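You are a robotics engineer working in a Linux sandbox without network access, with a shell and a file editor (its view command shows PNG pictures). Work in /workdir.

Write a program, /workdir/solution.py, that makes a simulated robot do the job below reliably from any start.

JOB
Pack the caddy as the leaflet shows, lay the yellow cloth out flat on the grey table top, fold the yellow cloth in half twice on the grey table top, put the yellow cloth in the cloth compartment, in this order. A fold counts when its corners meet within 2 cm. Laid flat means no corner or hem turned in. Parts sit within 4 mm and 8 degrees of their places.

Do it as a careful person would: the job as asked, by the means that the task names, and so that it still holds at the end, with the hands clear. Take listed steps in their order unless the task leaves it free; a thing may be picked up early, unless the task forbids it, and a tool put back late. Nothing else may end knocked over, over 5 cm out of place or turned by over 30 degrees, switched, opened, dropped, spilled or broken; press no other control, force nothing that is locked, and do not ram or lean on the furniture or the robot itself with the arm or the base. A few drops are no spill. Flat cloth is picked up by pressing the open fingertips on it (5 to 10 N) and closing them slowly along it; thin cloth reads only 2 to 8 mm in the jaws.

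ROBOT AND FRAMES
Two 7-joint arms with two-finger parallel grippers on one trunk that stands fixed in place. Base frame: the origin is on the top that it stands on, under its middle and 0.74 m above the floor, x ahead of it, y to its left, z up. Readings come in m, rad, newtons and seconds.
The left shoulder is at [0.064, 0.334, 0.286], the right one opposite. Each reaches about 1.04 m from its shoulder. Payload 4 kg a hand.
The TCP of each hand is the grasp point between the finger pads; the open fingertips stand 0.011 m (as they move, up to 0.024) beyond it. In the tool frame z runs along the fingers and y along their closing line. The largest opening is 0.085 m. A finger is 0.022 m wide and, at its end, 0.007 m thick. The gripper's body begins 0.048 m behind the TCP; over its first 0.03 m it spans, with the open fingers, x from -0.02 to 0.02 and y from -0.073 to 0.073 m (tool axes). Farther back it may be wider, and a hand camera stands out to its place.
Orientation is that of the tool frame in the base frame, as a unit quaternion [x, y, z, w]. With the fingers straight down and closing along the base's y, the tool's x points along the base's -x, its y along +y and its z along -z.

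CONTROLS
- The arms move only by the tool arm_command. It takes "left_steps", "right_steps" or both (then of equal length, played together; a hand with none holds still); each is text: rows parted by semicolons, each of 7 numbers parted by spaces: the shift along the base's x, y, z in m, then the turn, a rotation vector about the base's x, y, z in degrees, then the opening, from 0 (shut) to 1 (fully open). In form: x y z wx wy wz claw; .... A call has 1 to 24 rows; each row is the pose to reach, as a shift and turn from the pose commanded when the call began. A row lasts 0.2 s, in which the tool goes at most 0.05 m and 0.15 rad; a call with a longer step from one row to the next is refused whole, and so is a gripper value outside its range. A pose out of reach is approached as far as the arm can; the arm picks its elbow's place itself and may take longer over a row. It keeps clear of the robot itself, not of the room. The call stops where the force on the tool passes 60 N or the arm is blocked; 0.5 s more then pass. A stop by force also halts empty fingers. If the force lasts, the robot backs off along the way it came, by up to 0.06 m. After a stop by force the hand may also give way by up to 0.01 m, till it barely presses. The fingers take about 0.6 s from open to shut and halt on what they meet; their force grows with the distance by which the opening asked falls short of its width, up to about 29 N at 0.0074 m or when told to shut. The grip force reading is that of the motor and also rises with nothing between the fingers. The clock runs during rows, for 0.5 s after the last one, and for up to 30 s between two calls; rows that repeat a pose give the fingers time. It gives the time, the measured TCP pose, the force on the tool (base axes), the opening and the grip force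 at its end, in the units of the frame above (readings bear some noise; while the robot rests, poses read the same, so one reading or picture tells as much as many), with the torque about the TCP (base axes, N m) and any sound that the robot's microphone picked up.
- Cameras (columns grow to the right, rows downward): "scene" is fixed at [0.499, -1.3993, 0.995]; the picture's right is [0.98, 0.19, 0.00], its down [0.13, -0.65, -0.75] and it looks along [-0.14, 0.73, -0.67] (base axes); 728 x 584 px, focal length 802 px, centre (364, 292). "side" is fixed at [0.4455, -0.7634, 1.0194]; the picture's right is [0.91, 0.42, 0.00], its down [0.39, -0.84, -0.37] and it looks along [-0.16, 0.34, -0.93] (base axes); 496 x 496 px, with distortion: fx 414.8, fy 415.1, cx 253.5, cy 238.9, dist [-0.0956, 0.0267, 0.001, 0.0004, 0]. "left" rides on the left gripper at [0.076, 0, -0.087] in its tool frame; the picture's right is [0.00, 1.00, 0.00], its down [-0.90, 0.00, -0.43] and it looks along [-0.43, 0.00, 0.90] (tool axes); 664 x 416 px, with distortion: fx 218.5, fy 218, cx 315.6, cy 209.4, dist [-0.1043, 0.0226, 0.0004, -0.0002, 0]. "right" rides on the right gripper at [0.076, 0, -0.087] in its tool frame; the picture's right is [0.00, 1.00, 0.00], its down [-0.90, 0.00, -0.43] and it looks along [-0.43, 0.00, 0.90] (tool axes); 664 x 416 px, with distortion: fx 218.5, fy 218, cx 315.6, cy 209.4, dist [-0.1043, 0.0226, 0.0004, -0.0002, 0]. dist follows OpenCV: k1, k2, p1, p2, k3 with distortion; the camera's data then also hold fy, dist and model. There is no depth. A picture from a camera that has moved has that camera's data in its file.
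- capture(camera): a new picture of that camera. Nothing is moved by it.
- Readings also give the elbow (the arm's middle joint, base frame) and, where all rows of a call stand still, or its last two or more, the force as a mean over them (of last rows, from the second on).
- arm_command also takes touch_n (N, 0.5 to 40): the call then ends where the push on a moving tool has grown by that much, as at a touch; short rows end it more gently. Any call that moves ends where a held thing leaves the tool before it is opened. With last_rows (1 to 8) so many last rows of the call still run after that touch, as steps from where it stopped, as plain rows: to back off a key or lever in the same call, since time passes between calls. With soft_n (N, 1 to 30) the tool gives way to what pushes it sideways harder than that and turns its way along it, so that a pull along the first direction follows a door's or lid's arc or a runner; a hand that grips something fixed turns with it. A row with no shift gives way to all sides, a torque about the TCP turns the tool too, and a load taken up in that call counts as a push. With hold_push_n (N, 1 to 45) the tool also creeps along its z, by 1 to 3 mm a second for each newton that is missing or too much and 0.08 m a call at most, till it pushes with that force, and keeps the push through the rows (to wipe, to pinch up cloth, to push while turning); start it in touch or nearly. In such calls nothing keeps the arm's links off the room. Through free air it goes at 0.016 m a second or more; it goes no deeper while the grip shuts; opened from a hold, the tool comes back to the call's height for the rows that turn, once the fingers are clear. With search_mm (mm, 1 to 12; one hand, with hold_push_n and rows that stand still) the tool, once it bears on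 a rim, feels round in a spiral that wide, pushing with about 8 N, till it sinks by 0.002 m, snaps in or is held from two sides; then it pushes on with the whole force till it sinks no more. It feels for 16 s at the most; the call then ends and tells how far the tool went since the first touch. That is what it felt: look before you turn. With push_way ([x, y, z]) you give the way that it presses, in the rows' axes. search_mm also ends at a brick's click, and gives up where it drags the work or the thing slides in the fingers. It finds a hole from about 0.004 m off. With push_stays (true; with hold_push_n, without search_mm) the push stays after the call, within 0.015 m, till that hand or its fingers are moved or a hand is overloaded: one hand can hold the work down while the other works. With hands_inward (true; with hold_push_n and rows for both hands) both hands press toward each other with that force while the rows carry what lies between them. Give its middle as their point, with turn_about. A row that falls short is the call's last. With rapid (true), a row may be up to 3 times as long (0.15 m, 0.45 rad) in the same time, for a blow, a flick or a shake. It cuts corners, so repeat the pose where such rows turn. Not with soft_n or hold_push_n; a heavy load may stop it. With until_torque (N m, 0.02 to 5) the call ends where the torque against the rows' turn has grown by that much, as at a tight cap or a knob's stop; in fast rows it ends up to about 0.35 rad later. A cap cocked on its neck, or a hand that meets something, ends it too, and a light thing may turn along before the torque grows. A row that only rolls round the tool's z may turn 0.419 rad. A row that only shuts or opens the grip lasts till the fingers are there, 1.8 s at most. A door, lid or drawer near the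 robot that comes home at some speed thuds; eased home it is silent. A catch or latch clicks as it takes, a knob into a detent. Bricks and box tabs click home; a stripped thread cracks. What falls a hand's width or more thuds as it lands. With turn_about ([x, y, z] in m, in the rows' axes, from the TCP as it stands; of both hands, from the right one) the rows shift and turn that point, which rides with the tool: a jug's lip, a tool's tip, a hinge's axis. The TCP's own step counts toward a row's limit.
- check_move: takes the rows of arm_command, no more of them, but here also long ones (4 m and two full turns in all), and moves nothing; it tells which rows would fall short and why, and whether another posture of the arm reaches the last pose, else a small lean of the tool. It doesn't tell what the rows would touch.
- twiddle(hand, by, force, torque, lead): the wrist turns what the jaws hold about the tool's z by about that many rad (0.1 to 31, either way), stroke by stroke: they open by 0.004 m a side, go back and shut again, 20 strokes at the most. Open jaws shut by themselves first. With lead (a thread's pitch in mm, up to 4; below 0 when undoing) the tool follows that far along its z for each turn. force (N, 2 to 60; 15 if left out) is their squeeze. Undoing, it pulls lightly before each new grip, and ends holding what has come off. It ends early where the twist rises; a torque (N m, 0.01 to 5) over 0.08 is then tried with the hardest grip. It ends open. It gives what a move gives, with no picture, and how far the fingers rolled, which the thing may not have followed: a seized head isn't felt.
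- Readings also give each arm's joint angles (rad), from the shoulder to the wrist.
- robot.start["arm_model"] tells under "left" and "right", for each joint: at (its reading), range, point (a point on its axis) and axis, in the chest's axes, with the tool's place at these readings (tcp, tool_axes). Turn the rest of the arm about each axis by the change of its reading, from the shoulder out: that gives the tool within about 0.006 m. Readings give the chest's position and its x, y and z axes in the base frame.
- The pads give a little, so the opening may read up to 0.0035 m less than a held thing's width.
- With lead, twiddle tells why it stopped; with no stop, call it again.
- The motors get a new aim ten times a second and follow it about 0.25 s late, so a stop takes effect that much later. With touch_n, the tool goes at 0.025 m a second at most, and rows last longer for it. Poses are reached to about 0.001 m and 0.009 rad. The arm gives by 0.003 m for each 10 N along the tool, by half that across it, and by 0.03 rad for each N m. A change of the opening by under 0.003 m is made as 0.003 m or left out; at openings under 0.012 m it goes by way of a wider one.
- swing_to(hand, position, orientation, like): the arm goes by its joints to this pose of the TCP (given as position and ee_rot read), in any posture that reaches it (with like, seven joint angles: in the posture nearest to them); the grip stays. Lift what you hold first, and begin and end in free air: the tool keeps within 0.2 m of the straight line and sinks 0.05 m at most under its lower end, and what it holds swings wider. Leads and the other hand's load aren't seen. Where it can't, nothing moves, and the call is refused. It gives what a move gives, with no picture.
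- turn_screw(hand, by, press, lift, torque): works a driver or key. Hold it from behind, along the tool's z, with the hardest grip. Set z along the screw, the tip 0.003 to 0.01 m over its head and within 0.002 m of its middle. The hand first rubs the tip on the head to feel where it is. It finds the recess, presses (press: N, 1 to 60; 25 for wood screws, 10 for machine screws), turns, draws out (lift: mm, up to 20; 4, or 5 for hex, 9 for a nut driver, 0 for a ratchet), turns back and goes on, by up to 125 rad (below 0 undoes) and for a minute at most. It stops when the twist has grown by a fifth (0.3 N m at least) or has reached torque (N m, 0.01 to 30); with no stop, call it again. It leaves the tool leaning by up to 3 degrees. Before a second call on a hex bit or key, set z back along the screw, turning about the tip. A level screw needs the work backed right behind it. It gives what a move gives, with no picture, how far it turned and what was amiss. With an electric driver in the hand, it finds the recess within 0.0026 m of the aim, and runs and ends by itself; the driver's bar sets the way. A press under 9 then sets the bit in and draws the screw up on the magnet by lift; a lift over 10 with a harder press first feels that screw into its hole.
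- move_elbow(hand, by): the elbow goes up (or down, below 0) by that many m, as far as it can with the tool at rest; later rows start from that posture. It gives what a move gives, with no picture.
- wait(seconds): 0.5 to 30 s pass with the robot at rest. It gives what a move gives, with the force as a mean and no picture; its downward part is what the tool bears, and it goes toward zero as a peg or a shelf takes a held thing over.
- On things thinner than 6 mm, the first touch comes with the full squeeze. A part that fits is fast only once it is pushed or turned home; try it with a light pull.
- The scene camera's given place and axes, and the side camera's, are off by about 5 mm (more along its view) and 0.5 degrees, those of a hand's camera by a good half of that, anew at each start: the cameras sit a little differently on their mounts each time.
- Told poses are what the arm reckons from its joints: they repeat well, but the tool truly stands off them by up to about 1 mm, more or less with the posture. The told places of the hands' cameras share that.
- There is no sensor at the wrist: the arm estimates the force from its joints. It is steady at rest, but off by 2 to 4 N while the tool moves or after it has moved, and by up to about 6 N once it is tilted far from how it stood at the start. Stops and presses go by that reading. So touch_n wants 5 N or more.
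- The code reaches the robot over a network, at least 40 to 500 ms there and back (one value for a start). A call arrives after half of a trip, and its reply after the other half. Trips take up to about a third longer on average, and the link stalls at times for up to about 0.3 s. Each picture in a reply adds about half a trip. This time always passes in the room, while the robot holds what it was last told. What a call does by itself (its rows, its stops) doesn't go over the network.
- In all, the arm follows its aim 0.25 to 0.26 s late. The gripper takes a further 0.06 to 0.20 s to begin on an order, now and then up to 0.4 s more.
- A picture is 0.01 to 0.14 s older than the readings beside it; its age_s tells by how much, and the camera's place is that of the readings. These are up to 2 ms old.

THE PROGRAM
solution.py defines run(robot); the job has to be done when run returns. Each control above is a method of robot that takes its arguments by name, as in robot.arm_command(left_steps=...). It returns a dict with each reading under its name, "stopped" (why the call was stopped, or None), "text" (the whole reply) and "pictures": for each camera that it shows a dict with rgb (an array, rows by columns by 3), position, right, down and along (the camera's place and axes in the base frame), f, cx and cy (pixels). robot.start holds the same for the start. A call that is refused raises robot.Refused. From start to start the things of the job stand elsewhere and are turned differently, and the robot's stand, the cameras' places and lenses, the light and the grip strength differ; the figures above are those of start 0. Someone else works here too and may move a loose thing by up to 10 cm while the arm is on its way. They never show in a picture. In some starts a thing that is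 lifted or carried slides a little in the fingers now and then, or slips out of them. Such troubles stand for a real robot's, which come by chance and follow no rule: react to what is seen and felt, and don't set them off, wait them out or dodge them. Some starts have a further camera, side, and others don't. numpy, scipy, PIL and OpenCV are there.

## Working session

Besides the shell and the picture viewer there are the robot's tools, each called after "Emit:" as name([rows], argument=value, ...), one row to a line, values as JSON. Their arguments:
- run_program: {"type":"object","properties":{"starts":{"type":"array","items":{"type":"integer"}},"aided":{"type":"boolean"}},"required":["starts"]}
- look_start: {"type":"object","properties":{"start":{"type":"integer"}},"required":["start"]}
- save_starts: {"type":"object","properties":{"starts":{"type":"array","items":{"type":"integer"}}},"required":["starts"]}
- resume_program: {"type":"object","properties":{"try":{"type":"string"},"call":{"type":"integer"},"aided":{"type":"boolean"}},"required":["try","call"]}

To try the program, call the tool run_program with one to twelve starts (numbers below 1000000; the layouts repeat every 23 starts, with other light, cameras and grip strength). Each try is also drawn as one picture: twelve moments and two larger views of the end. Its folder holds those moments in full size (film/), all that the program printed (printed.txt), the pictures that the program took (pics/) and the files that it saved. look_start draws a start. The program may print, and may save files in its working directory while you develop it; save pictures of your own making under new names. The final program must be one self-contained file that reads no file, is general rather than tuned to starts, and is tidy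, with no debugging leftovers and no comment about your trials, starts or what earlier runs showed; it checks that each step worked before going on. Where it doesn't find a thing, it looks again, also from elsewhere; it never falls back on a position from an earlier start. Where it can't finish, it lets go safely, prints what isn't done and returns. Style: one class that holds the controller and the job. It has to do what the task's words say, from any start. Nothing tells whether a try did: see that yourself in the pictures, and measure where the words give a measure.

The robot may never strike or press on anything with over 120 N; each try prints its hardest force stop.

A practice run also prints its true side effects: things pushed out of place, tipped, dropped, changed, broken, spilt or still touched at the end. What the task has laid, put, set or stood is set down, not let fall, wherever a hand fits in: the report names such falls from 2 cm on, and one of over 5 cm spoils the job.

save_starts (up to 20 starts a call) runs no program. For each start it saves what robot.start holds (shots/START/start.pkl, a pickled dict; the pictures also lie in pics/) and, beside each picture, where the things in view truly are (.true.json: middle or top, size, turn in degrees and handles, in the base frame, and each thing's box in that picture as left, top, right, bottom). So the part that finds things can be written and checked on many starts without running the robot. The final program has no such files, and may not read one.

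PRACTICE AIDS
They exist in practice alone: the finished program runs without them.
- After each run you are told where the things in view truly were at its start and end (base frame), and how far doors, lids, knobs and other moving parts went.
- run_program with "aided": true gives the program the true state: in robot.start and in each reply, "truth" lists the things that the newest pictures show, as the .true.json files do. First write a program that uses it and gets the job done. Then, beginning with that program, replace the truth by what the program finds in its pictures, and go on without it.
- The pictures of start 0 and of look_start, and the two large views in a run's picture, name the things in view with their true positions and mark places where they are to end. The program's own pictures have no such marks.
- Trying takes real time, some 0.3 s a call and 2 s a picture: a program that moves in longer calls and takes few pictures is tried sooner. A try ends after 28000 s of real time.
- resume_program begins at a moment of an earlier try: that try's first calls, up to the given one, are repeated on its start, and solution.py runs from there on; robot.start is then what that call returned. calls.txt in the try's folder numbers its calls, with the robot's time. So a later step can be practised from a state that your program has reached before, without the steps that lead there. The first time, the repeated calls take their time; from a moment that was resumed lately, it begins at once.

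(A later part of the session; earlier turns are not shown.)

```bash
cd /workdir && wc -l src/*.py && cat src/a_head.py && cat src/i_fold.py
```

```text
   105 src/a_head.py
   175 src/b_geom.py
   307 src/c_control.py
   106 src/d_sight.py
   154 src/e_room.py
   358 src/f_pack.py
   188 src/f_parts.py
   257 src/g_cloth.py
   222 src/h_flat.py
   214 src/i_fold.py
     4 src/z_tail.py
  2090 total
"""Pack the optics caddy, lay the cloth out flat, fold it twice and stow it.

A pose is the array [x, y, z, yaw, lean_x, lean_y, opening] of a hand's TCP. At yaw 0 the fingers
point down and close along y, and the hand's camera looks ahead along x. The lean is the angle by
which the wrist is tipped away from the vertical, as a vector on the table.
"""
import collections
import itertools

import cv2
import numpy as np
from scipy import ndimage, optimize
from scipy.spatial.transform import Rotation

HANDS = ("left", "right")
OPEN = 0.085
UPPER_ARM, FOREARM, HAND_LENGTH = 0.42, 0.314, 0.31
TIP = 0.024                     # shut fingertips stand this far beyond the TCP
FINGER_WIDTH = 0.022
CAMERA_AT = np.array([0.076, 0, -0.087])     # a hand's camera in its tool frame
ROW_SHIFT, ROW_TURN, ROWS_A_CALL = 0.047, 0.14, 24

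# The hand as balls in the tool frame: x, y, z, radius, growth of y with the opening.
HAND_BALLS = np.array(
    [(0, s * y, z, r, s * k) for s in (1, -1) for y, z, r, k in (
        (0.003, 0.008, 0.011, 0.5), (0.008, -0.015, 0.014, 0.5),
        (0.022, -0.04, 0.019, 0.33), (0.043, -0.068, 0.021, 0.1))]
    + [(0, 0, -0.09, 0.04, 0), (0, 0, -0.135, 0.046, 0), (0, 0, -0.19, 0.046, 0),
       (0, 0, -0.25, 0.048, 0), (0, 0, -0.31, 0.062, 0), (-0.035, 0, -0.1, 0.028, 0),
       (0.075, 0, -0.1, 0.028, 0), (0.055, 0.02, -0.16, 0.032, 0),
       (0.055, -0.02, -0.16, 0.032, 0)])

# Colours, once the table is made neutral: hue and its tolerance in degrees, usual saturation.
COLOURS = {"red": (6, 10, 0.7), "orange": (23, 7, 0.66), "tan": (31, 7, 0.48),
           "yellow": (46, 10, 0.66), "green": (124, 25, 0.42), "teal": (177, 20, 0.36),
           "glass": (211, 10, 0.4), "blue": (223, 14, 0.52), "paper": (35, 25, 0.1)}

# A part has a hole in the caddy (x, y, radius), is held with the fingertips at a height where it
# has a width, and is made of turned pieces (from height, to height, their radii, colour).
Part = collections.namedtuple("Part", "hole tips width pieces radius height")
# A corner of the cloth's outline: its two edges' directions and straight lengths, and the angle between.
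Corner = collections.namedtuple("Corner", "point edges lengths angle")
# A grip on cloth: the fingers' middle, their closing direction, their opening, the hand's slide as they shut.
Grip = collections.namedtuple("Grip", "point closing opening slide")
# Where an outline falls short of a square: by how much, of which spot, and the direction outward.
Flaw = collections.namedtuple("Flaw", "depth spot way")
# A pinch on a hem: how far in the inner finger stands, the opening, how far the fingers stand in from the
# cloth's side, and the roll that lowers the outer finger.
Hem = collections.namedtuple("Hem", "flap opening inset roll")
Sighting = collections.namedtuple("Sighting", "foot axis total share")


def turned(hole, tips, width, *pieces):
    return Part(np.array(hole), tips, width, pieces,
                max(piece[3] for piece in pieces), pieces[-1][1])


# The leaflet's steps in their order.
PARTS = {
    "orange cover glass pot": turned(
        (0.1197, -0.0634, 0.0205), 0.0235, 0.041,
        (0, 0.0245, 0.02, 0.02, "white"), (0.0245, 0.036, 0.0205, 0.0205, "orange")),
    "blue cover glass pot": turned(
        (0.1197, -0.002, 0.0205), 0.0235, 0.041,
        (0, 0.025, 0.02, 0.02, "white"), (0.025, 0.036, 0.0205, 0.0205, "blue")),
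    "magnifying loupe": turned(
        (0.0622, -0.0714, 0.019), 0.0305, 0.028,
        (0, 0.022, 0.0185, 0.0185, None), (0.022, 0.0285, 0.0185, 0.0185, "dark"),
        (0.0285, 0.044, 0.0132, 0.0132, "dark"), (0.044, 0.044, 0.011, 0.011, "glass")),
    "lens brush": turned(
        (0.0602, -0.0298, 0.0115), 0.025, 0.022,
        (0, 0.0405, 0.0104, 0.0104, "tan"), (0.0405, 0.048, 0.0065, 0.0065, "white"),
        (0.048, 0.0685, 0.0065, 0.0085, "dark"), (0.0685, 0.074, 0.0085, 0.0075, "dark")),
    "swab tube": turned(
        (0.0602, 0.0168, 0.0145), 0.048, 0.0285,
        (0, 0.028, 0.014, 0.014, "white"), (0.028, 0.066, 0.013, 0.013, "green"),
        (0.066, 0.08, 0.014, 0.014, "green")),
    "lens cleaner bottle": turned(
        (0.0602, 0.0673, 0.0175), 0.036, 0.034,
        (0, 0.0223, 0.017, 0.017, "white"), (0.0223, 0.0528, 0.016, 0.016, "teal"),
        (0.0528, 0.062, 0.016, 0.016, "white"), (0.062, 0.088, 0.0095, 0.0095, "white")),
    "air blower": turned(
        (0.1177, 0.0614, 0.0225), 0.024, 0.048,
        (0, 0.015, 0.0208, 0.0228, "red"), (0.015, 0.033, 0.0228, 0.024, "red"),
        (0.033, 0.05, 0.024, 0.0215, "red"), (0.05, 0.0705, 0.0215, 0.008, "red"),
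        (0.0705, 0.098, 0.0045, 0.0018, "dark")),
}
CLOTH_SIDE, SEEN_SIDE = 0.285, 0.281    # its rim blurs into the table in a picture
FLAT_WITHIN = 0.0095                    # a corner that is turned in falls shorter than this
FOLDS = (Hem(0.041, 0.034, 0.013, 0), Hem(0.052, 0.04, 0.018, 0))
ARC = ((0.03, 0.22), (0.2, 0.6), (0.5, 0.85), (0.8, 0.63), (0.96, 0.3))     # a hem's way over: along and up
CADDY_SIZE = np.array([0.316, 0.204, 0.028])
CADDY_FLOOR, FOAM_TOP, FOAM_FROM = 0.006, 0.0255, 0.034
BAY_MIDDLE, BAY_SIZE = np.array([-0.0615, 0]), np.array([0.184, 0.196])     # the cloth compartment
LEAFLET_SIZE, LEAFLET_LEAN = np.array([0.42, 0.193, 0.265]), np.radians(26)
WALL = (np.pi / 4, 0.44)         # the direction of the wall behind the table, and its distance
TABLE_FRONT = -0.24             # where the table's front edge is, in that direction
BENCH = np.array([0.22, 0.0])   # where both hands reach best
FOLD_SPOT = np.array([0.21, -0.06])     # where both hands can work side by side
UP, LEVEL_WAYS = np.eye(3)[2], np.eye(3)[:2]
HOVER = 0.11                    # the hands' height over cloth before they come down and after they let go
DRAGS = (0.02, 0.05, 0.08, 0.11)    # how far hanging cloth may be swept along the table as it is laid
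LOOK_HEIGHT = 0.36              # clear of everything on the table
# Spots to look at, along the wall and toward it, and the way to face, which together cover the table.
LOOKOUTS = ((0.62, -0.03, 90), (0.3, 0.12, 180), (0.8, -0.08, 120), (0.45, -0.12, 40), (0.7, 0.1, 330))

    # ---- Folding and stowing ----

    def room_for(self, frames):
        """The least distance of the rims of frames from what stands on the table."""
        frames = np.asarray(frames)
        return self.distance(level(np.linspace(frames, np.roll(frames, 1, -2), 9), 0.0)).min()

    def slide(self, frame, shift, floor=0):
        """Press open fingers on the middle of the cloth and shift and turn it on the table."""
        count = 2 + int(np.linalg.norm(shift * (1, 1, 0.15)) / 0.012)
        track = np.r_[frame.mean(0), 0] + np.outer(np.linspace(0, 1, count), shift)
        longest = np.roll(frame, -sides_of(frame).argmax(), 0)
        _, margin, paths = max((self.plan_hands(
            {hand: level(track[:, :2], floor)}, {hand: track[:, 2] + angle_of(longest[1] - longest[0])},
            {hand: [OPEN] * count}, steady=True) for hand in HANDS), key=lambda plan: plan[0])
        (hand, path), = paths.items()
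        if margin > 0 and self.come_down({hand: path[0]}, 6):
            self.play({hand: path - path[0] + self.pose(hand)}, hold_push_n=6)
            self.cloth = track[-1:, :2]
            self.loose = [heading(angle_of(way) + shift[2]) for way in self.loose]

    def best_shift(self, frame, planner):
        """The worth of the best shift and turn of a frame for the step that a planner plans, and that shift."""
        def worth(shift):
            room = self.room_for([moved(frame, shift * share) for share in np.linspace(0.2, 1, 9)])
            return (planner(moved(frame, shift))["worth"] + min(room - 0.005, 0)
                    - 0.01 * np.linalg.norm(shift * (1, 1, 0.1)))

        turn = (np.pi - angle_of(frame[1] - frame[0])) % np.pi
        starts = [np.r_[FOLD_SPOT - frame.mean(0), angle] for angle in (turn, turn - np.pi) if abs(angle) < 2.2]
        return climb(worth, max([np.zeros(3), *starts], key=worth), (0.02, 0.02, 0.15), 2)[::-1]

    def get_ready(self, outline, frames_of, planner):
        """Slide the cloth to where the hands have room for the next step. Gives the plan for that step, or None."""
        for slides in range(4):
            frames = frames_of(frame_of(outline))
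            plan = max(map(planner, frames), key=lambda plan: plan["worth"], default=None)
            if plan is None or plan["worth"] > 0.006 or slides == 3 or slides and plan["margin"] > 0.005:
                break
            worth, shift, frame = max(((*self.best_shift(frame, planner), frame) for frame in frames),
                                      key=lambda option: option[0])
            if worth < plan["worth"] + 0.003:
                break
            self.slide(frame, shift)
            outline, _ = self.see_cloth()
        return plan if plan and plan["margin"] > -0.003 else None

    def plan_fold(self, frame, hem):
        """A plan to carry the first two corners of a frame over to the other two.

        Its poses are the pinch, the arc, and the beginning, middle and end of the stroke that smooths the hem.
        """
        forward, line = unit(frame[2:].sum(0) - frame[:2].sum(0)), unit(frame[1] - frame[0])
        flap, opening = hem.flap, hem.opening
        behind = max(flap - opening, 0) + 0.026
        stroke = min(behind + flap + 0.008, 0.082)
        lines = []
        for corner, target, inward in ((frame[0], frame[3], line), (frame[1], frame[2], -line)):
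            start = corner + flap * forward + hem.inset * inward
            end = target - (flap + 0.002) * forward + (hem.inset - 0.002) * inward
            arc = [[*(start + (end - start) * share), height * (CLOTH_SIDE / 2 - flap)] for share, height in ARC]
            lines.append(np.array([[*(start - forward * opening / 2), 0], *arc, [*end, 0.008 + 0.004 * len(self.loose)],
                                   *level(end + np.outer(np.linspace(0, stroke / 2, 3) - behind, forward), 0)]))
        yaws = dict.fromkeys(HANDS, np.full(len(lines[0]), angle_of(across(forward))))
        openings = dict.fromkeys(HANDS, [opening, *[0] * (len(ARC) + 2), stroke / 2, stroke])
        worth, margin, paths = max((self.plan_hands(
            dict(zip(hands, lines)), yaws, openings, steady=True, first_lean=-hem.roll * forward)
            for hands in (HANDS, HANDS[::-1])), key=lambda plan: plan[0])
        return {"worth": worth, "margin": margin, "paths": paths, "frame": frame, "forward": forward}

    def left_lying(self, hands, spots):
        """The share of spots on the table on which the cameras of hands still see cloth."""
        yellow = seen = 0
        for hand in hands:
            view = self.look(hand)
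            yellow = yellow + self.sample(view, self.evidence(view, "yellow"), level(spots, 0.002))
            seen = seen + self.sample(view, view["free"], level(spots, 0.002))
        return np.sum((yellow > 0.5 * seen) & (seen > 0.9)) / max(np.sum(seen > 0.9), 1)

    def raise_hem(self, plan):
        """Pinch a hem at its two corners and raise it a little. Lays it back unless all its layers came along.

        The outer fingers stand on the table and push the hem up against the inner ones, which stay on the cloth.
        """
        forward, frame, paths = plan["forward"], plan["frame"], plan["paths"]
        slides = dict.fromkeys(HANDS, forward * paths["left"][0][6] / 2)
        if self.pinch({hand: path[0] for hand, path in paths.items()}, slides):
            self.follow(plan, slice(1, 3), 0.02)
            band = np.linspace(frame[0], frame[1], 40) + np.linspace(0.003, 0.04, 12)[:, None, None] * forward
            if self.grips_hold(HANDS) and self.left_lying(HANDS, band) < 0.06:
                return True
            self.move({hand: [path[1], raised(path[1], 0.004 - ARC[0][1] * 0.11)] for hand, path in paths.items()}, 0.02)
        self.let_go(HANDS, 0.045, dict.fromkeys(HANDS, -0.0225 * forward))
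        return False

    def turn_over(self, plan):
        """Carry a raised hem over to the far hem and smooth it down there. Tells whether the grips held."""
        forward, paths = plan["forward"], plan["paths"]
        held = self.follow(plan, slice(3, -3), 0.02) and self.grips_hold(HANDS)
        self.move({hand: [self.pose(hand) + np.r_[forward * gap / 2, 0, 0, 0, 0, gap] for gap in (0.012, 0.024, 0.024)]
                   for hand in HANDS})
        self.cloth = (plan["frame"].mean(0) + forward * CLOTH_SIDE / 4)[None]
        if held:
            self.spread({hand: path[-3] for hand, path in paths.items()}, forward, paths["left"][-1][6])
        return held

    def hems_of(self, frame):
        """A frame, begun at each of the sides that a fold across its length may carry."""
        return [np.roll(frame, -k, 0) for k in range(4) if sides_of(frame)[k - 1] > 0.2]

    def has_size(self, outline):
        """Whether an outline is the rectangle that the folds so far give if their corners meet."""
        frame = frame_of(outline)
        sides = sides_of(frame)
        wanted = np.where(sides > 0.2, SEEN_SIDE, SEEN_SIDE / 2)
        return (np.sum(sides > 0.2) == 4 - 2 * len(self.loose) and np.abs(sides - wanted).max() < 0.012
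                and area_of(outline) > 0.94 * area_of(frame))

    def fold(self, outline):
        """Fold the cloth in half. Gives its new outline, or None if the fold came out badly."""
        for _ in range(3):
            plan = self.get_ready(outline, self.hems_of, lambda frame: self.plan_fold(frame, FOLDS[len(self.loose)]))
            if plan is None:
                return None
            raised_well = self.raise_hem(plan)
            if raised_well:
                self.loose.append(plan["forward"])
                if not self.turn_over(plan):
                    return None
            outline, _ = self.see_cloth()
            if not self.has_size(outline):
                return None
            if raised_well:
                return outline
        return None

    def from_loose_corner(self, frame):
        """The frame of the folded cloth, begun at the corner where its own four corners lie."""
        return [np.roll(frame, -np.argmax(frame @ np.sum(self.loose, 0)), 0)]

    def plan_stow(self, frame):
        """A plan to gather the first corner of the folded cloth, to lift it and to lay it into its compartment."""
        middle, bay = frame.mean(0), placed(self.caddy, BAY_MIDDLE)
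        outward = unit(frame[0] - middle)
        start = frame[0] - 0.03 * outward
        plans = []
        for quarter in range(4):
            ahead = heading(self.caddy[2] + np.pi / 4 + quarter * np.pi / 2)
            turn = (angle_of(ahead) - angle_of(outward) + np.pi) % (2 * np.pi) - np.pi
            end = bay + (np.linalg.norm(start - middle) - 0.005) * ahead
            keys = [(start, 0, 0), (start - 0.005 * outward, 0, 0.025), (start - 0.04 * outward, 0, 0.06),
                    (middle, 0, 0.12), (middle, 0, 0.22)]
            keys += [(middle + (end - 0.17 * ahead - middle) * share, turn * share, 0.22) for share in np.linspace(0, 1, 9)[1:]]
            keys += [(end - back * ahead, turn, CADDY_FLOOR + height)
                     for back, height in ((0.17, 0.18), (0.13, 0.125), (0.045, 0.035), (0, 0.01))]
            worth, margin, paths = self.plan_hands(
                {"right": np.array([[*spot, height] for spot, _, height in keys])},
                {"right": angle_of(outward) + np.array([key[1] for key in keys])}, {"right": OPEN}, upright=2)
            plans.append({"worth": worth, "margin": margin, "paths": paths, "frame": frame, "forward": ahead})
        return max(plans, key=lambda plan: plan["worth"])

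    def stow(self, outline):
        """Put the folded cloth into its compartment. Tells whether it lies there folded."""
        plan = self.get_ready(outline, self.from_loose_corner, self.plan_stow)
        if plan is None:
            return False
        frame, path, ahead = plan["frame"], plan["paths"]["right"], plan["forward"]
        if not self.pinch({"right": path[0]}, {"right": np.zeros(2)}):
            self.let_go(["right"], OPEN)
            return False
        self.follow(plan, slice(1, 3), 0.02)
        self.follow(plan, slice(3, -4), 0.03)
        self.follow(plan, slice(-4, None), 0.02)
        self.cloth = placed(self.caddy, BAY_MIDDLE)[None]
        self.loose = [heading(angle_of(ahead) + turn) for turn in (np.pi / 4, -np.pi / 4)]
        self.let_go(["right"], 0.024)
        plan = self.plan_spread(tip_of(path[-1])[:2] - 0.045 * ahead, ahead, (0.07, 0.06), CADDY_FLOOR)
        if plan:
            self.spread(*plan)
        outline, _ = self.see_cloth()
        return self.has_size(outline) and from_box(np.abs(self.in_caddy(outline) - BAY_MIDDLE) - BAY_SIZE / 2).max() < 0.002

    # ---- The job ----

    def put_cloth_away(self):
        """Lay the cloth flat, fold it twice and stow it; after a step that came out badly, begin again."""
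        for _ in range(6):
            self.loose = []
            outline = self.flatten()
            while outline is not None and len(self.loose) < 2:
                outline = self.fold(outline)
            if outline is not None and self.stow(outline):
                return
        raise Unfinished("the cloth could not be folded and stowed")

    def leave(self):
        """Set down what the hands hold and take them clear of the work."""
        if self.held:
            self.lose()
        self.move({hand: np.r_[self.pose(hand)[:6], max(self.opening[hand], 0.04)] for hand in HANDS})
        self.rise(HANDS, 0.2)
        self.go_home()

    def run(self):
        steps = [("look the table over", self.survey), ("pack the caddy", self.pack),
                 ("lay out, fold and stow the cloth", self.put_cloth_away)]
        try:
            while steps:
                steps[0][1]()
                steps.pop(0)
        except Unfinished as trouble:
            print(f"Not done: {'; '.join(name for name, _ in steps)} ({trouble}).")
        self.leave()
```

```bash
cd /workdir && cat src/g_cloth.py
```

```text
    # ---- Seeing the cloth ----

    def see_cloth(self, height=0.34):
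        """The cloth's outline on the table, anticlockwise, as points 2 mm apart, and a view of it."""
        self.rise(HANDS, HOVER)
        self.travel({"left": self.home("left")})
        spots = [np.median(self.cloth, 0), BENCH, *(BENCH + 0.25 * circle(5))]
        for _ in range(8):
            spot = spots.pop(0)
            span = np.arange(-0.4, 0.4, 0.001)
            grid = level(np.dstack(np.meshgrid(span, span)) + spot, 0.002)
            yellow = seen = 0
            for view in self.views_round(spot, height):
                yellow = yellow + self.sample(view, self.evidence(view, "yellow"), grid)
                seen = seen + self.sample(view, view["free"], grid)
                mask = cv2.morphologyEx((yellow > 0).astype(np.uint8), cv2.MORPH_OPEN, np.ones((3, 3), np.uint8))
                contour = max(cv2.findContours(mask, cv2.RETR_EXTERNAL, cv2.CHAIN_APPROX_NONE)[0],
                              key=len, default=np.zeros((1, 1, 2), int))[:, 0]
                if len(contour) < 250:
                    break
                outline = grid[contour[:, 1], contour[:, 0], :2]
                if ndimage.minimum_filter(seen, 13)[contour[:, 1], contour[:, 0]].min() > 0.9:
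                    self.cloth = evenly(ndimage.gaussian_filter1d(outline, 1.5, axis=0, mode="wrap"), 0.002)
                    return self.cloth, view
                if np.linalg.norm(outline.mean(0) - spot) > 0.1:
                    spots.insert(0, outline.mean(0))
                    break
            if not spots:
                break
        raise Unfinished("the cloth was not found")

    # ---- Handling cloth ----

    def come_down(self, poses, force):
        """Take one hand or both to poses on the cloth and press the fingertips on it."""
        self.rise(HANDS, HOVER)
        idle = {hand: self.home(hand) for hand in HANDS if hand not in poses}
        if not ((not idle or self.travel(idle))
                and self.travel({hand: raised(pose, HOVER - pose[2]) for hand, pose in poses.items()})):
            return False
        self.move({hand: [raised(pose, 0.015), raised(pose, 0.004)] for hand, pose in poses.items()}, 0.03)
        return self.play({hand: [self.pose(hand)] * 2 for hand in poses}, hold_push_n=force)

    def pinch(self, poses, slides, force=8):
        """Press open fingertips on the cloth and shut them slowly while the hands slide as given."""
        if not self.come_down(poses, force):
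            return False
        count = int((min(pose[6] for pose in poses.values()) - 0.008) / 0.0036)
        paths = {}
        for hand, pose in poses.items():
            openings = np.r_[np.linspace(pose[6], 0.008, count + 1)[1:], 0, 0]
            paths[hand] = np.tile(self.pose(hand), (len(openings), 1))
            paths[hand][:, :2] += np.outer(1 - openings / pose[6], slides[hand])
            paths[hand][:, 2] += tip_reach(openings) - tip_reach(pose[6])
            paths[hand][:, 6] = openings
        self.play(paths, hold_push_n=force)
        self.play({hand: [raised(self.pose(hand), 0.004)] * 2 for hand in poses})
        return self.grips_hold(poses)

    def let_go(self, hands, opening=0.03, slides=None):
        """Open and rise. With slides the fingertips press as they open, which smooths the pleats out."""
        shares = np.r_[0, np.linspace(0, 1, 1 + int(opening / 0.0065))] if slides else np.array([0.5, 1, 1])
        paths = {}
        for hand in hands:
            paths[hand] = np.tile(self.pose(hand), (len(shares), 1))
            paths[hand][:, 6] = shares * opening
            if slides:
                paths[hand][:, :2] += np.outer(shares, slides[hand])
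                paths[hand][:, 2] += tip_reach(shares * opening) - tip_reach(0)
        self.play(paths, **({"hold_push_n": 5} if slides else {}))
        self.rise(hands, HOVER)

    def tracks(self, hand, tips, yaws, opening, steady=False, upright=0, first_lean=(0, 0)):
        """Ways to take the fingertips along a line, pitched about the closing axis: poses, margin and cost.

        A steady hand keeps one pitch all the way. Any other changes it as little as it can, and begins
        the more upright the higher that weight is.
        """
        pitches = np.linspace(-0.6, 0.6, 13 if steady else 9)
        poses = np.zeros((len(tips), len(pitches), 7))
        poses[..., 3] = yaws[:, None]
        poses[..., 4:6] = heading(yaws).T[:, None] * pitches[:, None]
        poses[0, :, 4:6] += first_lean
        poses[:np.size(opening), :, 6] = np.reshape(opening, (-1, 1))
        turn = attitude(poses.reshape(-1, 7)).as_matrix().reshape(*poses.shape[:2], 3, 3)
        poses[..., :3] = tips[:, None] - turn[..., 2] * tip_reach(poses[..., 6:])
        poses[..., 2] += np.abs(np.sin(pitches)) * FINGER_WIDTH / 2
        if steady:      # it is the fingertips' lowest corner that is to follow the line
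            poses[..., :2] -= heading(yaws).T[:, None] * np.clip(0.04 * pitches, -0.008, 0.008)[:, None]
        poses = self.unwound(hand, poses)
        slack = self.slack(hand, from_above(poses).reshape(-1, 7)).reshape(-1, len(pitches))
        slack[[1, -2]] = np.minimum(slack[[1, -2]], slack[[0, -1]] + 0.002)
        slack = slack[1:-1]
        if steady:
            return list(zip(poses.transpose(1, 0, 2), slack.min(0), 0.02 * np.abs(pitches) + 0.08 * pitches ** 2))
        cost = 20 * np.maximum(0.02 - slack, 0) + 0.05 * np.abs(pitches)
        change = 0.15 * np.abs(pitches[:, None] - pitches) + np.maximum(
            np.abs(pitches[:, None] - pitches) - 0.2, 0)
        total, came_from = cost[0] + upright * np.abs(pitches), []
        for row in cost[1:]:
            came_from.append((total + change).argmin(1))
            total = (total + change).min(1) + row
        chosen = [total.argmin()]
        for links in came_from[::-1]:
            chosen.insert(0, links[chosen[0]])
        picked = np.arange(len(tips)), chosen
        return [(poses[picked], slack[picked].min(),
                 0.02 * total.min() / len(tips) + 0.025 * upright * abs(pitches[chosen[0]]))]

    def plan_hands(self, tips, yaws, openings, flips=(0, np.pi), **manner):
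        """The best poses for hands whose fingertips are to follow lines, with their worth and their margin.

        Each hand may be turned by one of the flips; a hand without a line waits at its home.
        """
        def worth(choice, margin):
            room = min(margin, 0.02, 0.004 + margin / 3 if manner.get("steady") else 1)
            return room + 2 * min(margin, 0) - sum(option[2] for option in choice)

        options = [[option for flip in flips
                    for option in self.tracks(hand, tips[hand], yaws[hand] + flip, openings[hand], **manner)]
                   for hand in tips]
        choices = [(choice, min(option[1] for option in choice)) for choice in itertools.product(*options)]
        best = -np.inf, -np.inf, None
        for choice, margin in sorted(choices, key=lambda item: -worth(*item)):
            if worth(choice, margin) <= best[0] or best[2] and margin < -0.003:
                break
            paths = {hand: option[0] for hand, option in zip(tips, choice)}
            margin = min(margin, self.apart(*(from_above(paths[hand]) if hand in paths else self.home(hand)
                                              for hand in HANDS)).min())
            best = max(best, (worth(choice, margin), margin, paths), key=lambda plan: plan[0])
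        return best

    def lay_lines(self, grips, centre, hang, place, turned, forward, drag, lifted):
        """Fingertip lines and yaws that lift cloth by grips and draw it down on the table.

        The grips' middle ends at the place, moving in the direction forward, after they have been
        turned about it. The cloth hangs that far below them, and its hem is swept along the table by the drag.
        """
        held = {hand: grip.point + grip.slide for hand, grip in grips.items()}
        middle = np.mean(list(held.values()), 0)
        top, run_up = max(hang + 0.09, lifted), hang + 0.035 + drag
        halfway = place - forward * run_up / 2
        keys = [] if lifted else [(middle, 0, 0.05), ((middle + centre) / 2, 0, top * 0.55), (centre, 0, top)]
        keys += [(centre + (halfway - centre) * share, turned * share, top)
                 for share in np.linspace(0, 1, 2 + int(abs(turned) / 0.2))[1:]]
        keys += [(place - forward * back, turned, height) for back, height in (
            (run_up, top), (run_up, hang + 0.03), (hang + 0.015, hang - 0.035), (0.055, 0.03), (0.02, 0.008), (0, 0.003))]
        tips, yaws = {}, {}
        for hand, point in held.items():
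            tips[hand] = np.array([[*grips[hand].point, lifted]] + [
                [*placed(np.r_[spot, turn], 0.99 * (point - middle)), height] for spot, turn, height in keys])
            yaws[hand] = angle_of(across(grips[hand].closing)) + np.array([0] + [key[1] for key in keys])
        return tips, yaws

    def plan_lay(self, grips, centre, forward, shape, hang, drags, lifted=0.0):
        """Choose hands and a free place on the table for lifting the cloth by grips and laying it down.

        The cloth is lifted over its centre and comes to lie behind the grips; forward is their way
        before they are turned. The shape lists points of the laid cloth, sideways and back from the grips,
        with the room each needs. If the cloth is lifted already, the grips are the left and the right hand's.
        """
        depth = shape[:, 1].max()
        shifts = np.array(list(itertools.product(np.arange(-0.06, 0.08, 0.01), np.arange(-0.1, 0.09, 0.02))))
        candidates = []
        for angle, drag in itertools.product(np.radians(np.arange(0, 360, 15)), drags):
            ahead = heading(angle)
            turned = (angle - angle_of(forward) + np.pi) % (2 * np.pi) - np.pi
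            if lifted and abs(turned) > 0.8:
                continue
            places = BENCH + shifts + ahead * depth / 2
            swept = np.r_[shape, shape[shape[:, 1] == depth] * (1, 1, 0) + (0, drag, 0)]
            outline = places[:, None] + swept[:, :1] * across(ahead) - swept[:, 1:2] * ahead
            room = np.min([self.distance(level(outline, height)) - need
                           for height, need in ((0.0, 0.005), (0.09, swept[:, 2]))], (0, 2))
            to_leaflet = (self.leaflet[:2] - places) @ np.c_[across(ahead), ahead] + (0, (depth + drag) / 2)
            snag = from_box(np.abs(to_leaflet) - (shape[:, 0].max(), (depth + drag) / 2))
            worth = (np.minimum(room, 0) + 0.3 * np.clip(room, 0, 0.02) + 1.5 * np.minimum(snag - 0.02, 0)
                     - 0.06 * np.linalg.norm(shifts, axis=1)
                     - 0.002 * abs(turned) - 0.015 * ahead[len(grips) - 1] ** 2 + 0.25 * drag)
            candidates += [(worth[k], places[k], ahead, turned, drag) for k in np.argsort(-worth)[:9:4]]
        best = {"worth": -np.inf, "margin": -np.inf}
        for worth, place, ahead, turned, drag in sorted(candidates, key=lambda item: -item[0])[:60]:
            if worth + 0.017 < best["worth"]:
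                break
            for hands in [HANDS] if lifted else itertools.permutations(HANDS, len(grips)):
                shared = dict(zip(hands, grips))
                tips, yaws = self.lay_lines(shared, centre, hang, place, turned, ahead, drag, lifted)
                if len(hands) == 2 and min(tips["left"][:, 1] - tips["right"][:, 1]) < -0.06:
                    continue
                score, margin, paths = self.plan_hands(
                    tips, yaws, {hand: grip.opening for hand, grip in shared.items()},
                    (0,) if lifted else (0, np.pi))
                if worth + score > best["worth"]:
                    best = {"worth": worth + score, "paths": paths, "grips": shared, "margin": margin,
                            "drag": drag, "place": place, "forward": ahead, "turned": turned}
        if best["margin"] < -0.003:
            return None
        hovering = {hand: raised(path[0], HOVER - path[0][2]) for hand, path in best["paths"].items()}
        return best if lifted or self.route({hand: self.home(hand) for hand in HANDS}, hovering) else None

    def follow(self, plan, part, step):
        """Follow some of a plan's poses, also past where the cloth leaves a hand. Tells whether the way was free."""
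        paths = {hand: path[part] for hand, path in plan["paths"].items()}
        if not self.move(paths, step) and not self.obstructed():
            self.move({hand: path[-1] for hand, path in paths.items()}, step)
        return not self.obstructed()

    def grips_hold(self, hands):
        return all(self.width(hand) > 0.0006 for hand in hands)

    def lift(self, plan):
        """Pinch the cloth as a plan has it and raise it. Lets go and tells so if that fails."""
        if (self.pinch({hand: path[0] for hand, path in plan["paths"].items()},
                       {hand: grip.slide for hand, grip in plan["grips"].items()})
                and self.follow(plan, slice(1, -6), 0.03)):
            return True
        self.let_go(list(plan["paths"]), 0.04)
        return False

    def lay(self, plan, spread=False):
        """Draw lifted cloth down on a plan's place and let go. Tells whether the grips held."""
        held = (self.follow(plan, slice(-6, -5), 0.03) and self.follow(plan, slice(-5, None), 0.022)
                and self.grips_hold(plan["paths"]))
        self.cloth = (plan["place"] - plan["forward"] * 0.14)[None]
        slides = {hand: -placed(np.r_[0, 0, plan["turned"]], grip.slide) for hand, grip in plan["grips"].items()}
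        self.let_go(list(plan["paths"]), 0.04, slides if spread and held else None)
        return held

    def plan_spread(self, point, way, openings=(0.08, 0.06), height=0):
        """A hand's pose, a way and a final opening for smoothing the cloth from a point in about a direction; or None."""
        for opening, turn in itertools.product(openings, (0, 0.35, -0.35, 0.7, -0.7)):
            ahead, stages = heading(angle_of(way) + turn), np.linspace(0, opening, 7)
            tips = level(point + 0.04 * (way - ahead) + np.outer(stages / 2, ahead), height)
            _, margin, paths = max((self.plan_hands(
                {hand: tips}, {hand: np.full(7, angle_of(across(ahead)))}, {hand: stages}, steady=True)
                for hand in HANDS), key=lambda plan: plan[0])
            if margin > 0.003:
                return {hand: path[0] for hand, path in paths.items()}, ahead, opening
        return None

    def spread(self, poses, way, opening):
        """Hold the cloth down with one fingertip of a hand while the other opens along it and smooths it."""
        poses = {hand: leaned(pose, -0.02 * way) for hand, pose in poses.items()}
        if not self.come_down(poses, 6):
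            return
        openings = np.linspace(0, opening, 2 + int(opening / 0.008))
        paths = {}
        for hand, pose in poses.items():
            paths[hand] = np.tile(self.pose(hand), (len(openings), 1))
            paths[hand][:, :2] += np.outer(openings / 2, way)
            paths[hand][:, :3] -= np.outer(tip_reach(openings) - tip_reach(0), attitude(pose).apply(UP))
            paths[hand][:, 6] = openings
        self.play(paths, hold_push_n=6)
        # Cloth may have caught behind a wide open finger; it comes free as the finger moves in.
        loose = {hand: raised(np.r_[self.pose(hand)[:6], opening - 0.015], 0.016) for hand in poses}
        self.move({hand: [np.r_[pose[:6], opening], pose, pose, raised(pose, HOVER - pose[2])] for hand, pose in loose.items()})
```

```bash
cd /workdir && cat src/h_flat.py src/z_tail.py
```

```text
    # ---- Laying the cloth flat ----

    def tip_grip(self, corner):
        """A grip across a corner of any shape."""
        inward = heading(angle_of(corner.edges[0]) + corner.angle / 2)
        return Grip(corner.point + 0.022 * inward, across(inward), 0.04, np.zeros(2))

    def corner_grip(self, corner, other):
        """A grip on a corner that, where it can, pleats the edge toward another corner and turns nothing in."""
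        which = np.argmax(corner.edges @ (other.point - corner.point))
        edge = corner.edges[which]
        if abs(corner.angle - np.pi / 2) > 0.4 or edge @ unit(other.point - corner.point) < 0.9:
            return self.tip_grip(corner)
        inward = across(edge) * (1 - 2 * which)
        return Grip(corner.point + 0.025 * edge + 0.012 * inward, edge, 0.036, 0.018 * edge)

    def hanging_shape(self, span):
        """The outline that the cloth is laid down in from grips so far apart, with the room each point needs."""
        if span == 0:
            return np.array([(0, 0, 0.06), (0.07, 0.2, 0.01), (-0.07, 0.2, 0.01), (0.07, 0.3, 0.01),
                             (-0.07, 0.3, 0.01), (0, 0.39, 0.06)])
        if span > 0.31:
            return np.array([(0.2, 0, 0.05), (-0.2, 0, 0.05), (0, 0, 0.01), (0.1, 0.1, 0.01),
                             (-0.1, 0.1, 0.01), (0, 0.2, 0.06)])
        return np.array([(side * CLOTH_SIDE / 4, back * (CLOTH_SIDE - 0.01) / 4, 0.05 if abs(side) == 2 and back % 4 == 0 else 0.01)
                         for side in range(-2, 3) for back in range(5)])

    def plan_airing(self, corners, centre, turn_over=False):
        """A plan to lift the cloth by one corner or two and to lay it down again, or None."""
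        if len(corners) == 1:
            grip = self.tip_grip(corners[0])
            outward = across(grip.closing)
            return self.plan_lay([grip], grip.point - 0.1 * outward, outward, self.hanging_shape(0), 0.34, [0])
        grips = [self.corner_grip(*pair) for pair in (corners, corners[::-1])]
        line = grips[1].point - grips[0].point
        side = across(unit(line))
        aside = (centre - grips[0].point) @ side
        shape = self.hanging_shape(np.linalg.norm(line))
        ways = [(centre, np.sign(aside) * (side if turn_over else -side))]
        if abs(aside) < 0.04:
            ways = [(centre - aside * side, way) for way in (side, -side)]
        plans = [self.plan_lay(grips, *way, shape, shape[:, 1].max() - 0.05, DRAGS) for way in ways]
        return max(filter(None, plans), key=lambda plan: plan["worth"], default=None)

    def stretch(self, plan):
        """Draw the hands apart till the cloth between them is taut, and plan anew how to lay it down."""
        poses = {hand: self.pose(hand) for hand in HANDS}
        line = (tip_of(poses["left"]) - tip_of(poses["right"]))[:2]
        ways = {hand: np.r_[sign * unit(line), np.zeros(5)] for hand, sign in zip(HANDS, (1, -1))}
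        steps = np.arange(0.002, max(0.38 - np.linalg.norm(line), 0.006) / 2, 0.002)
        paths = {hand: poses[hand] + np.outer(steps, ways[hand]) for hand in HANDS}
        count = max(np.r_[np.minimum(*(self.slack(hand, paths[hand]) for hand in HANDS)) > 0, False].argmin(), 1)
        self.play({hand: path[:count] for hand, path in paths.items()}, touch_n=6)
        self.move({hand: self.pose(hand) - 0.004 * ways[hand] for hand in HANDS})
        tips = np.array([tip_of(self.pose(hand)) for hand in HANDS])
        slides = [placed(np.r_[0, 0, plan["turned"]], plan["grips"][hand].slide) for hand in HANDS]
        grips = [Grip(tip[:2] - slide, -across(heading(self.pose(hand)[3])), 0.0, slide)
                 for hand, tip, slide in zip(HANDS, tips, slides)]
        forward = across(unit(line)) * np.sign(across(line) @ plan["forward"])
        shape = self.hanging_shape(np.linalg.norm(tips[0] - tips[1]))
        return self.plan_lay(grips, tips[:, :2].mean(0), forward, shape, shape[:, 1].max() - 0.05, DRAGS,
                             lifted=tips[:, 2].mean()) or plan

    def air(self, plan, smooth=True):
        """Lift the cloth, stretch it if both hands hold it, and lay it down."""
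        if not self.lift(plan):
            return
        if len(plan["paths"]) == 2 and self.grips_hold(HANDS):
            taut = self.stretch(plan)
            if taut is not plan and not self.follow(taut, slice(1, -6), 0.03):
                self.let_go(HANDS, 0.04)
                return
            plan = taut
        self.released = np.array([tip_of(path[-1])[:2] for path in plan["paths"].values()])
        self.lay(plan, smooth)

    def rate_corner(self, view, outline, corner):
        """The log of the chance that a corner of the outline is one of the cloth's own, lying alone.

        Such a corner is smooth, stands out from the heap and casts no shadow on the table.
        """
        span = np.arange(-0.06, 0.0601, 0.001)
        offsets = np.dstack(np.meshgrid(span, span))
        reach = np.linalg.norm(offsets, axis=2)
        light = np.log(self.sample(view, view["rgb"][..., :2].sum(2, np.float32), level(corner.point + offsets, 0.002)) + 5)
        cloth = cv2.fillPoly(np.zeros(reach.shape, np.uint8), [np.int32(1000 * (outline - corner.point) + 60.5)], 1)
        inside, outside = ndimage.distance_transform_edt(cloth) > 3.5, ndimage.distance_transform_edt(1 - cloth)
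        rim, table = (outside > 3) & (outside < 7) & (reach < 0.03), (outside > 18) & (outside < 28) & (reach < 0.05)
        shadow = np.median(light[table]) - np.median(light[rim])
        smooth = ndimage.gaussian_filter(light * inside, 2) / (ndimage.gaussian_filter(inside * 1.0, 2) + 1e-6)
        rough = np.log(np.hypot(*np.gradient(smooth))[inside & (reach < 0.05)].mean() + 0.001) + 4.4
        odds = (0.6 - 13 * np.clip(shadow, 0, 0.3) - 1.6 * rough + 3 * np.clip(np.pi / 2 - corner.angle, -0.3, 0.3)
                + 12 * (min(np.linalg.norm(corner.point - middle_of(outline)), 0.18) - 0.13) + 10 * (min(*corner.lengths, 0.1) - 0.03))
        return -np.logaddexp(0, -np.nan_to_num(odds, nan=-3)) - 0.1 * rough

    def beside(self, outline, corner, way):
        """A spot on the outline a little way from a corner, as a corner to grip."""
        index = np.linalg.norm(outline - corner.point, axis=1).argmin() + 30 * way
        behind, point, ahead = outline[(index + np.array([-10, 0, 10])) % len(outline)]
        edges = np.array([unit(ahead - point), unit(behind - point)])
        return Corner(point, edges, np.zeros(2), (angle_of(edges[1]) - angle_of(edges[0])) % (2 * np.pi))

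    def choices(self, view, outline, stuck):
        """The corners to lift the cloth by, one or two at a time, with the most promising first."""
        share = area_of(outline) / CLOTH_SIDE ** 2
        rated = [(self.rate_corner(view, outline, corner), corner) for corner in corners_of(outline)]
        options = [(rate - 1 - (len(self.released) == 1) - 20 * max(share - 0.45, 0) + 5 * stuck, [corner]) for rate, corner in rated]
        for (rate, corner), (other_rate, other) in itertools.combinations(sorted(rated, key=lambda item: -item[0]), 2):
            line = other.point - corner.point
            length = np.linalg.norm(line)
            worth = rate + other_rate
            again = [np.linalg.norm(self.released - end.point, axis=1).min(initial=1) < 0.06 for end in (corner, other)]
            worth -= 0.15 * sum(again) + (1.5 if share < 0.6 else 0.6) * (all(again) and len(self.released) == 2)
            if length > 0.32:
                options += [(worth - 0.7 - 20 * max(share - 0.5, 0), [corner, self.beside(outline, other, way)]) for way in (1, -1)]
            elif length > 0.12:
                sides = (outline - corner.point) @ across(unit(line))
                bulge = min(sides.max(), -sides.min())
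                options.append((worth + 1.5 * np.exp(-((length - CLOTH_SIDE) / 0.035) ** 2 - (bulge / 0.03) ** 2), [corner, other]))
        return [option[1] for option in sorted(options, key=lambda option: self.dice.normal(0, 0.1) - option[0])]

    def flaws(self, outline):
        """Where an outline falls short of the flat cloth's, worst first; None if it is far from square."""
        if area_of(outline) < 0.86 * CLOTH_SIDE ** 2 or sides_of(frame_of(outline)).min() < 0.245:
            return None
        square, loop = square_near(frame_of(outline)), outline.astype(np.float32)
        flaws = []
        for corner, after in zip(square, np.roll(square, -1, 0)):
            for spots, way in (([corner], unit(corner - square.mean(0))),
                               (corner + np.outer(np.linspace(0.25, 0.75, 9), after - corner), unit(across(corner - after)))):
                depths = [-cv2.pointPolygonTest(loop, tuple(spot), True) for spot in spots]
                flaws.append(Flaw(max(depths), spots[np.argmax(depths)], way))
        return sorted(flaws, key=lambda flaw: -flaw.depth)

    def smooth_out(self, flaws, tried):
        """Spread the cloth toward the worst flaw that is still worth a try. Tells whether there was one."""
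        for flaw in flaws:
            before = [earlier.depth for earlier in tried if earlier.way @ flaw.way > 0.9]
            spent = before and (len(before) > 2 or flaw.depth < FLAT_WITHIN or flaw.depth > before[-1] - 0.002)
            if flaw.depth < 0.007 or len(tried) > 6 or spent and flaw.depth > 0.013:
                break
            plan = not spent and self.plan_spread(flaw.spot - flaw.way * min(2 * flaw.depth + 0.022, 0.075), flaw.way)
            if plan:
                tried.append(flaw)
                self.spread(*plan)
                return True
        return False

    def pull_taut(self, outline, pulled):
        """Press on the two corners that lie too near each other and draw them apart. Tells whether there were any."""
        frame = frame_of(outline)
        spots = np.array([nearest(outline, corner) + 0.026 * unit(frame.mean(0) - corner) for corner in frame])
        lines = [Flaw(SEEN_SIDE * (np.sqrt(2) if b - a == 2 else 1) - np.linalg.norm(frame[b] - frame[a]),
                      spots[[a, b]], unit(frame[b] - frame[a])) for a, b in itertools.combinations(range(4), 2)]
        for line in sorted(lines, key=lambda line: -line.depth):
            before = [earlier.depth for earlier in pulled if abs(earlier.way @ line.way) > 0.9
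                      and np.linalg.norm((earlier.spot - line.spot).mean(0)) < 0.06]
            if line.depth < 0.007 or len(pulled) > 4 or before and line.depth > before[-1] - 0.004:
                continue
            pull = line.depth / 2 + (0.001 if np.linalg.norm(line.spot[1] - line.spot[0]) > CLOTH_SIDE else 0.004)
            tips = [level(spot + np.outer(np.linspace(0, sign * pull, 5), line.way), 0) for spot, sign in zip(line.spot, (-1, 1))]
            _, margin, paths = max((self.plan_hands(
                dict(zip(hands, tips)), dict.fromkeys(HANDS, np.full(5, angle_of(line.way) + turn)), dict.fromkeys(HANDS, 0),
                steady=True) for hands in (HANDS, HANDS[::-1]) for turn in (0, np.pi / 2)), key=lambda plan: plan[0])
            if margin > 0 and self.come_down({hand: path[0] for hand, path in paths.items()}, 5):
                self.play({hand: path - path[0] + self.pose(hand) for hand, path in paths.items()}, hold_push_n=5)
                pulled.append(line)
                return True
        return False

    def plan_turning_over(self, outline):
        """If a corner is cut off, a plan that lays the cloth on its other face, where the flap can be reached."""
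        frame = frame_of(outline)
        gaps = np.array([np.linalg.norm(nearest(outline, point) - point) for point in frame])

        def corner(index, other):
            edges = np.array([unit(frame[(index + step) % 4] - frame[index]) for step in (1, -1)])
            past_flap = max(1.4 * gaps[index] - 0.005, 0) * unit(frame[other] - frame[index])
            return Corner(frame[index] + past_flap, edges, np.zeros(2), np.pi / 2)

        worst = gaps.argmax()
        for other in sorted(((worst + 1) % 4, (worst - 1) % 4), key=lambda index: -gaps[index]):
            plan = gaps[worst] > 0.011 and self.plan_airing([corner(worst, other), corner(other, worst)], frame.mean(0), True)
            if plan:
                return plan
        return None

    def flatten(self):
        """Air and smooth the cloth till it lies flat. Gives its outline."""
        shares, tried, pulled, slid, idle = [], [], [], False, 0
        for count in range(70):
            outline, view = self.see_cloth()
            flaws = self.flaws(outline)
            if flaws:
                frame = frame_of(outline)
                if flaws[0].depth > 0.007 and self.room_for(frame) < 0.03 and not slid:
                    slid = True
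                    self.slide(frame, climb(lambda shift: min(self.room_for(moved(frame, shift)), 0.05) - 0.1 * np.linalg.norm(
                        shift * (1, 1, 0.15)), np.zeros(3), (0.02, 0.02, 0.1), 2)[0])
                    continue
                whole = max(np.linalg.norm(nearest(outline, corner) - corner) for corner in frame) < 0.014
                if whole and self.pull_taut(outline, pulled) or self.smooth_out(flaws, tried):
                    continue
                if flaws[0].depth < FLAT_WITHIN + 0.0002 * max(count - 30, 0):
                    return outline
                plan = self.plan_turning_over(outline) if tried else None
                if plan:
                    tried, pulled = [], []
                    self.air(plan, smooth=False)
                    continue
            shares.append(area_of(outline) / CLOTH_SIDE ** 2)
            stuck = len(shares) > 2 and shares[-1] < 0.6 and max(shares[-2:]) < shares[-3] + 0.05
            shares, tried, pulled, slid = [] if stuck else shares, [], [], False
            plans = (self.plan_airing(corners, middle_of(outline)) for corners in self.choices(view, outline, stuck))
            plan = next(filter(None, plans), None)
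            idle = 0 if plan else idle + 1
            if idle == 3:
                break
            if plan:
                self.air(plan)
        raise Unfinished("the cloth could not be laid flat")


def run(robot):
    Job(robot).run()
```

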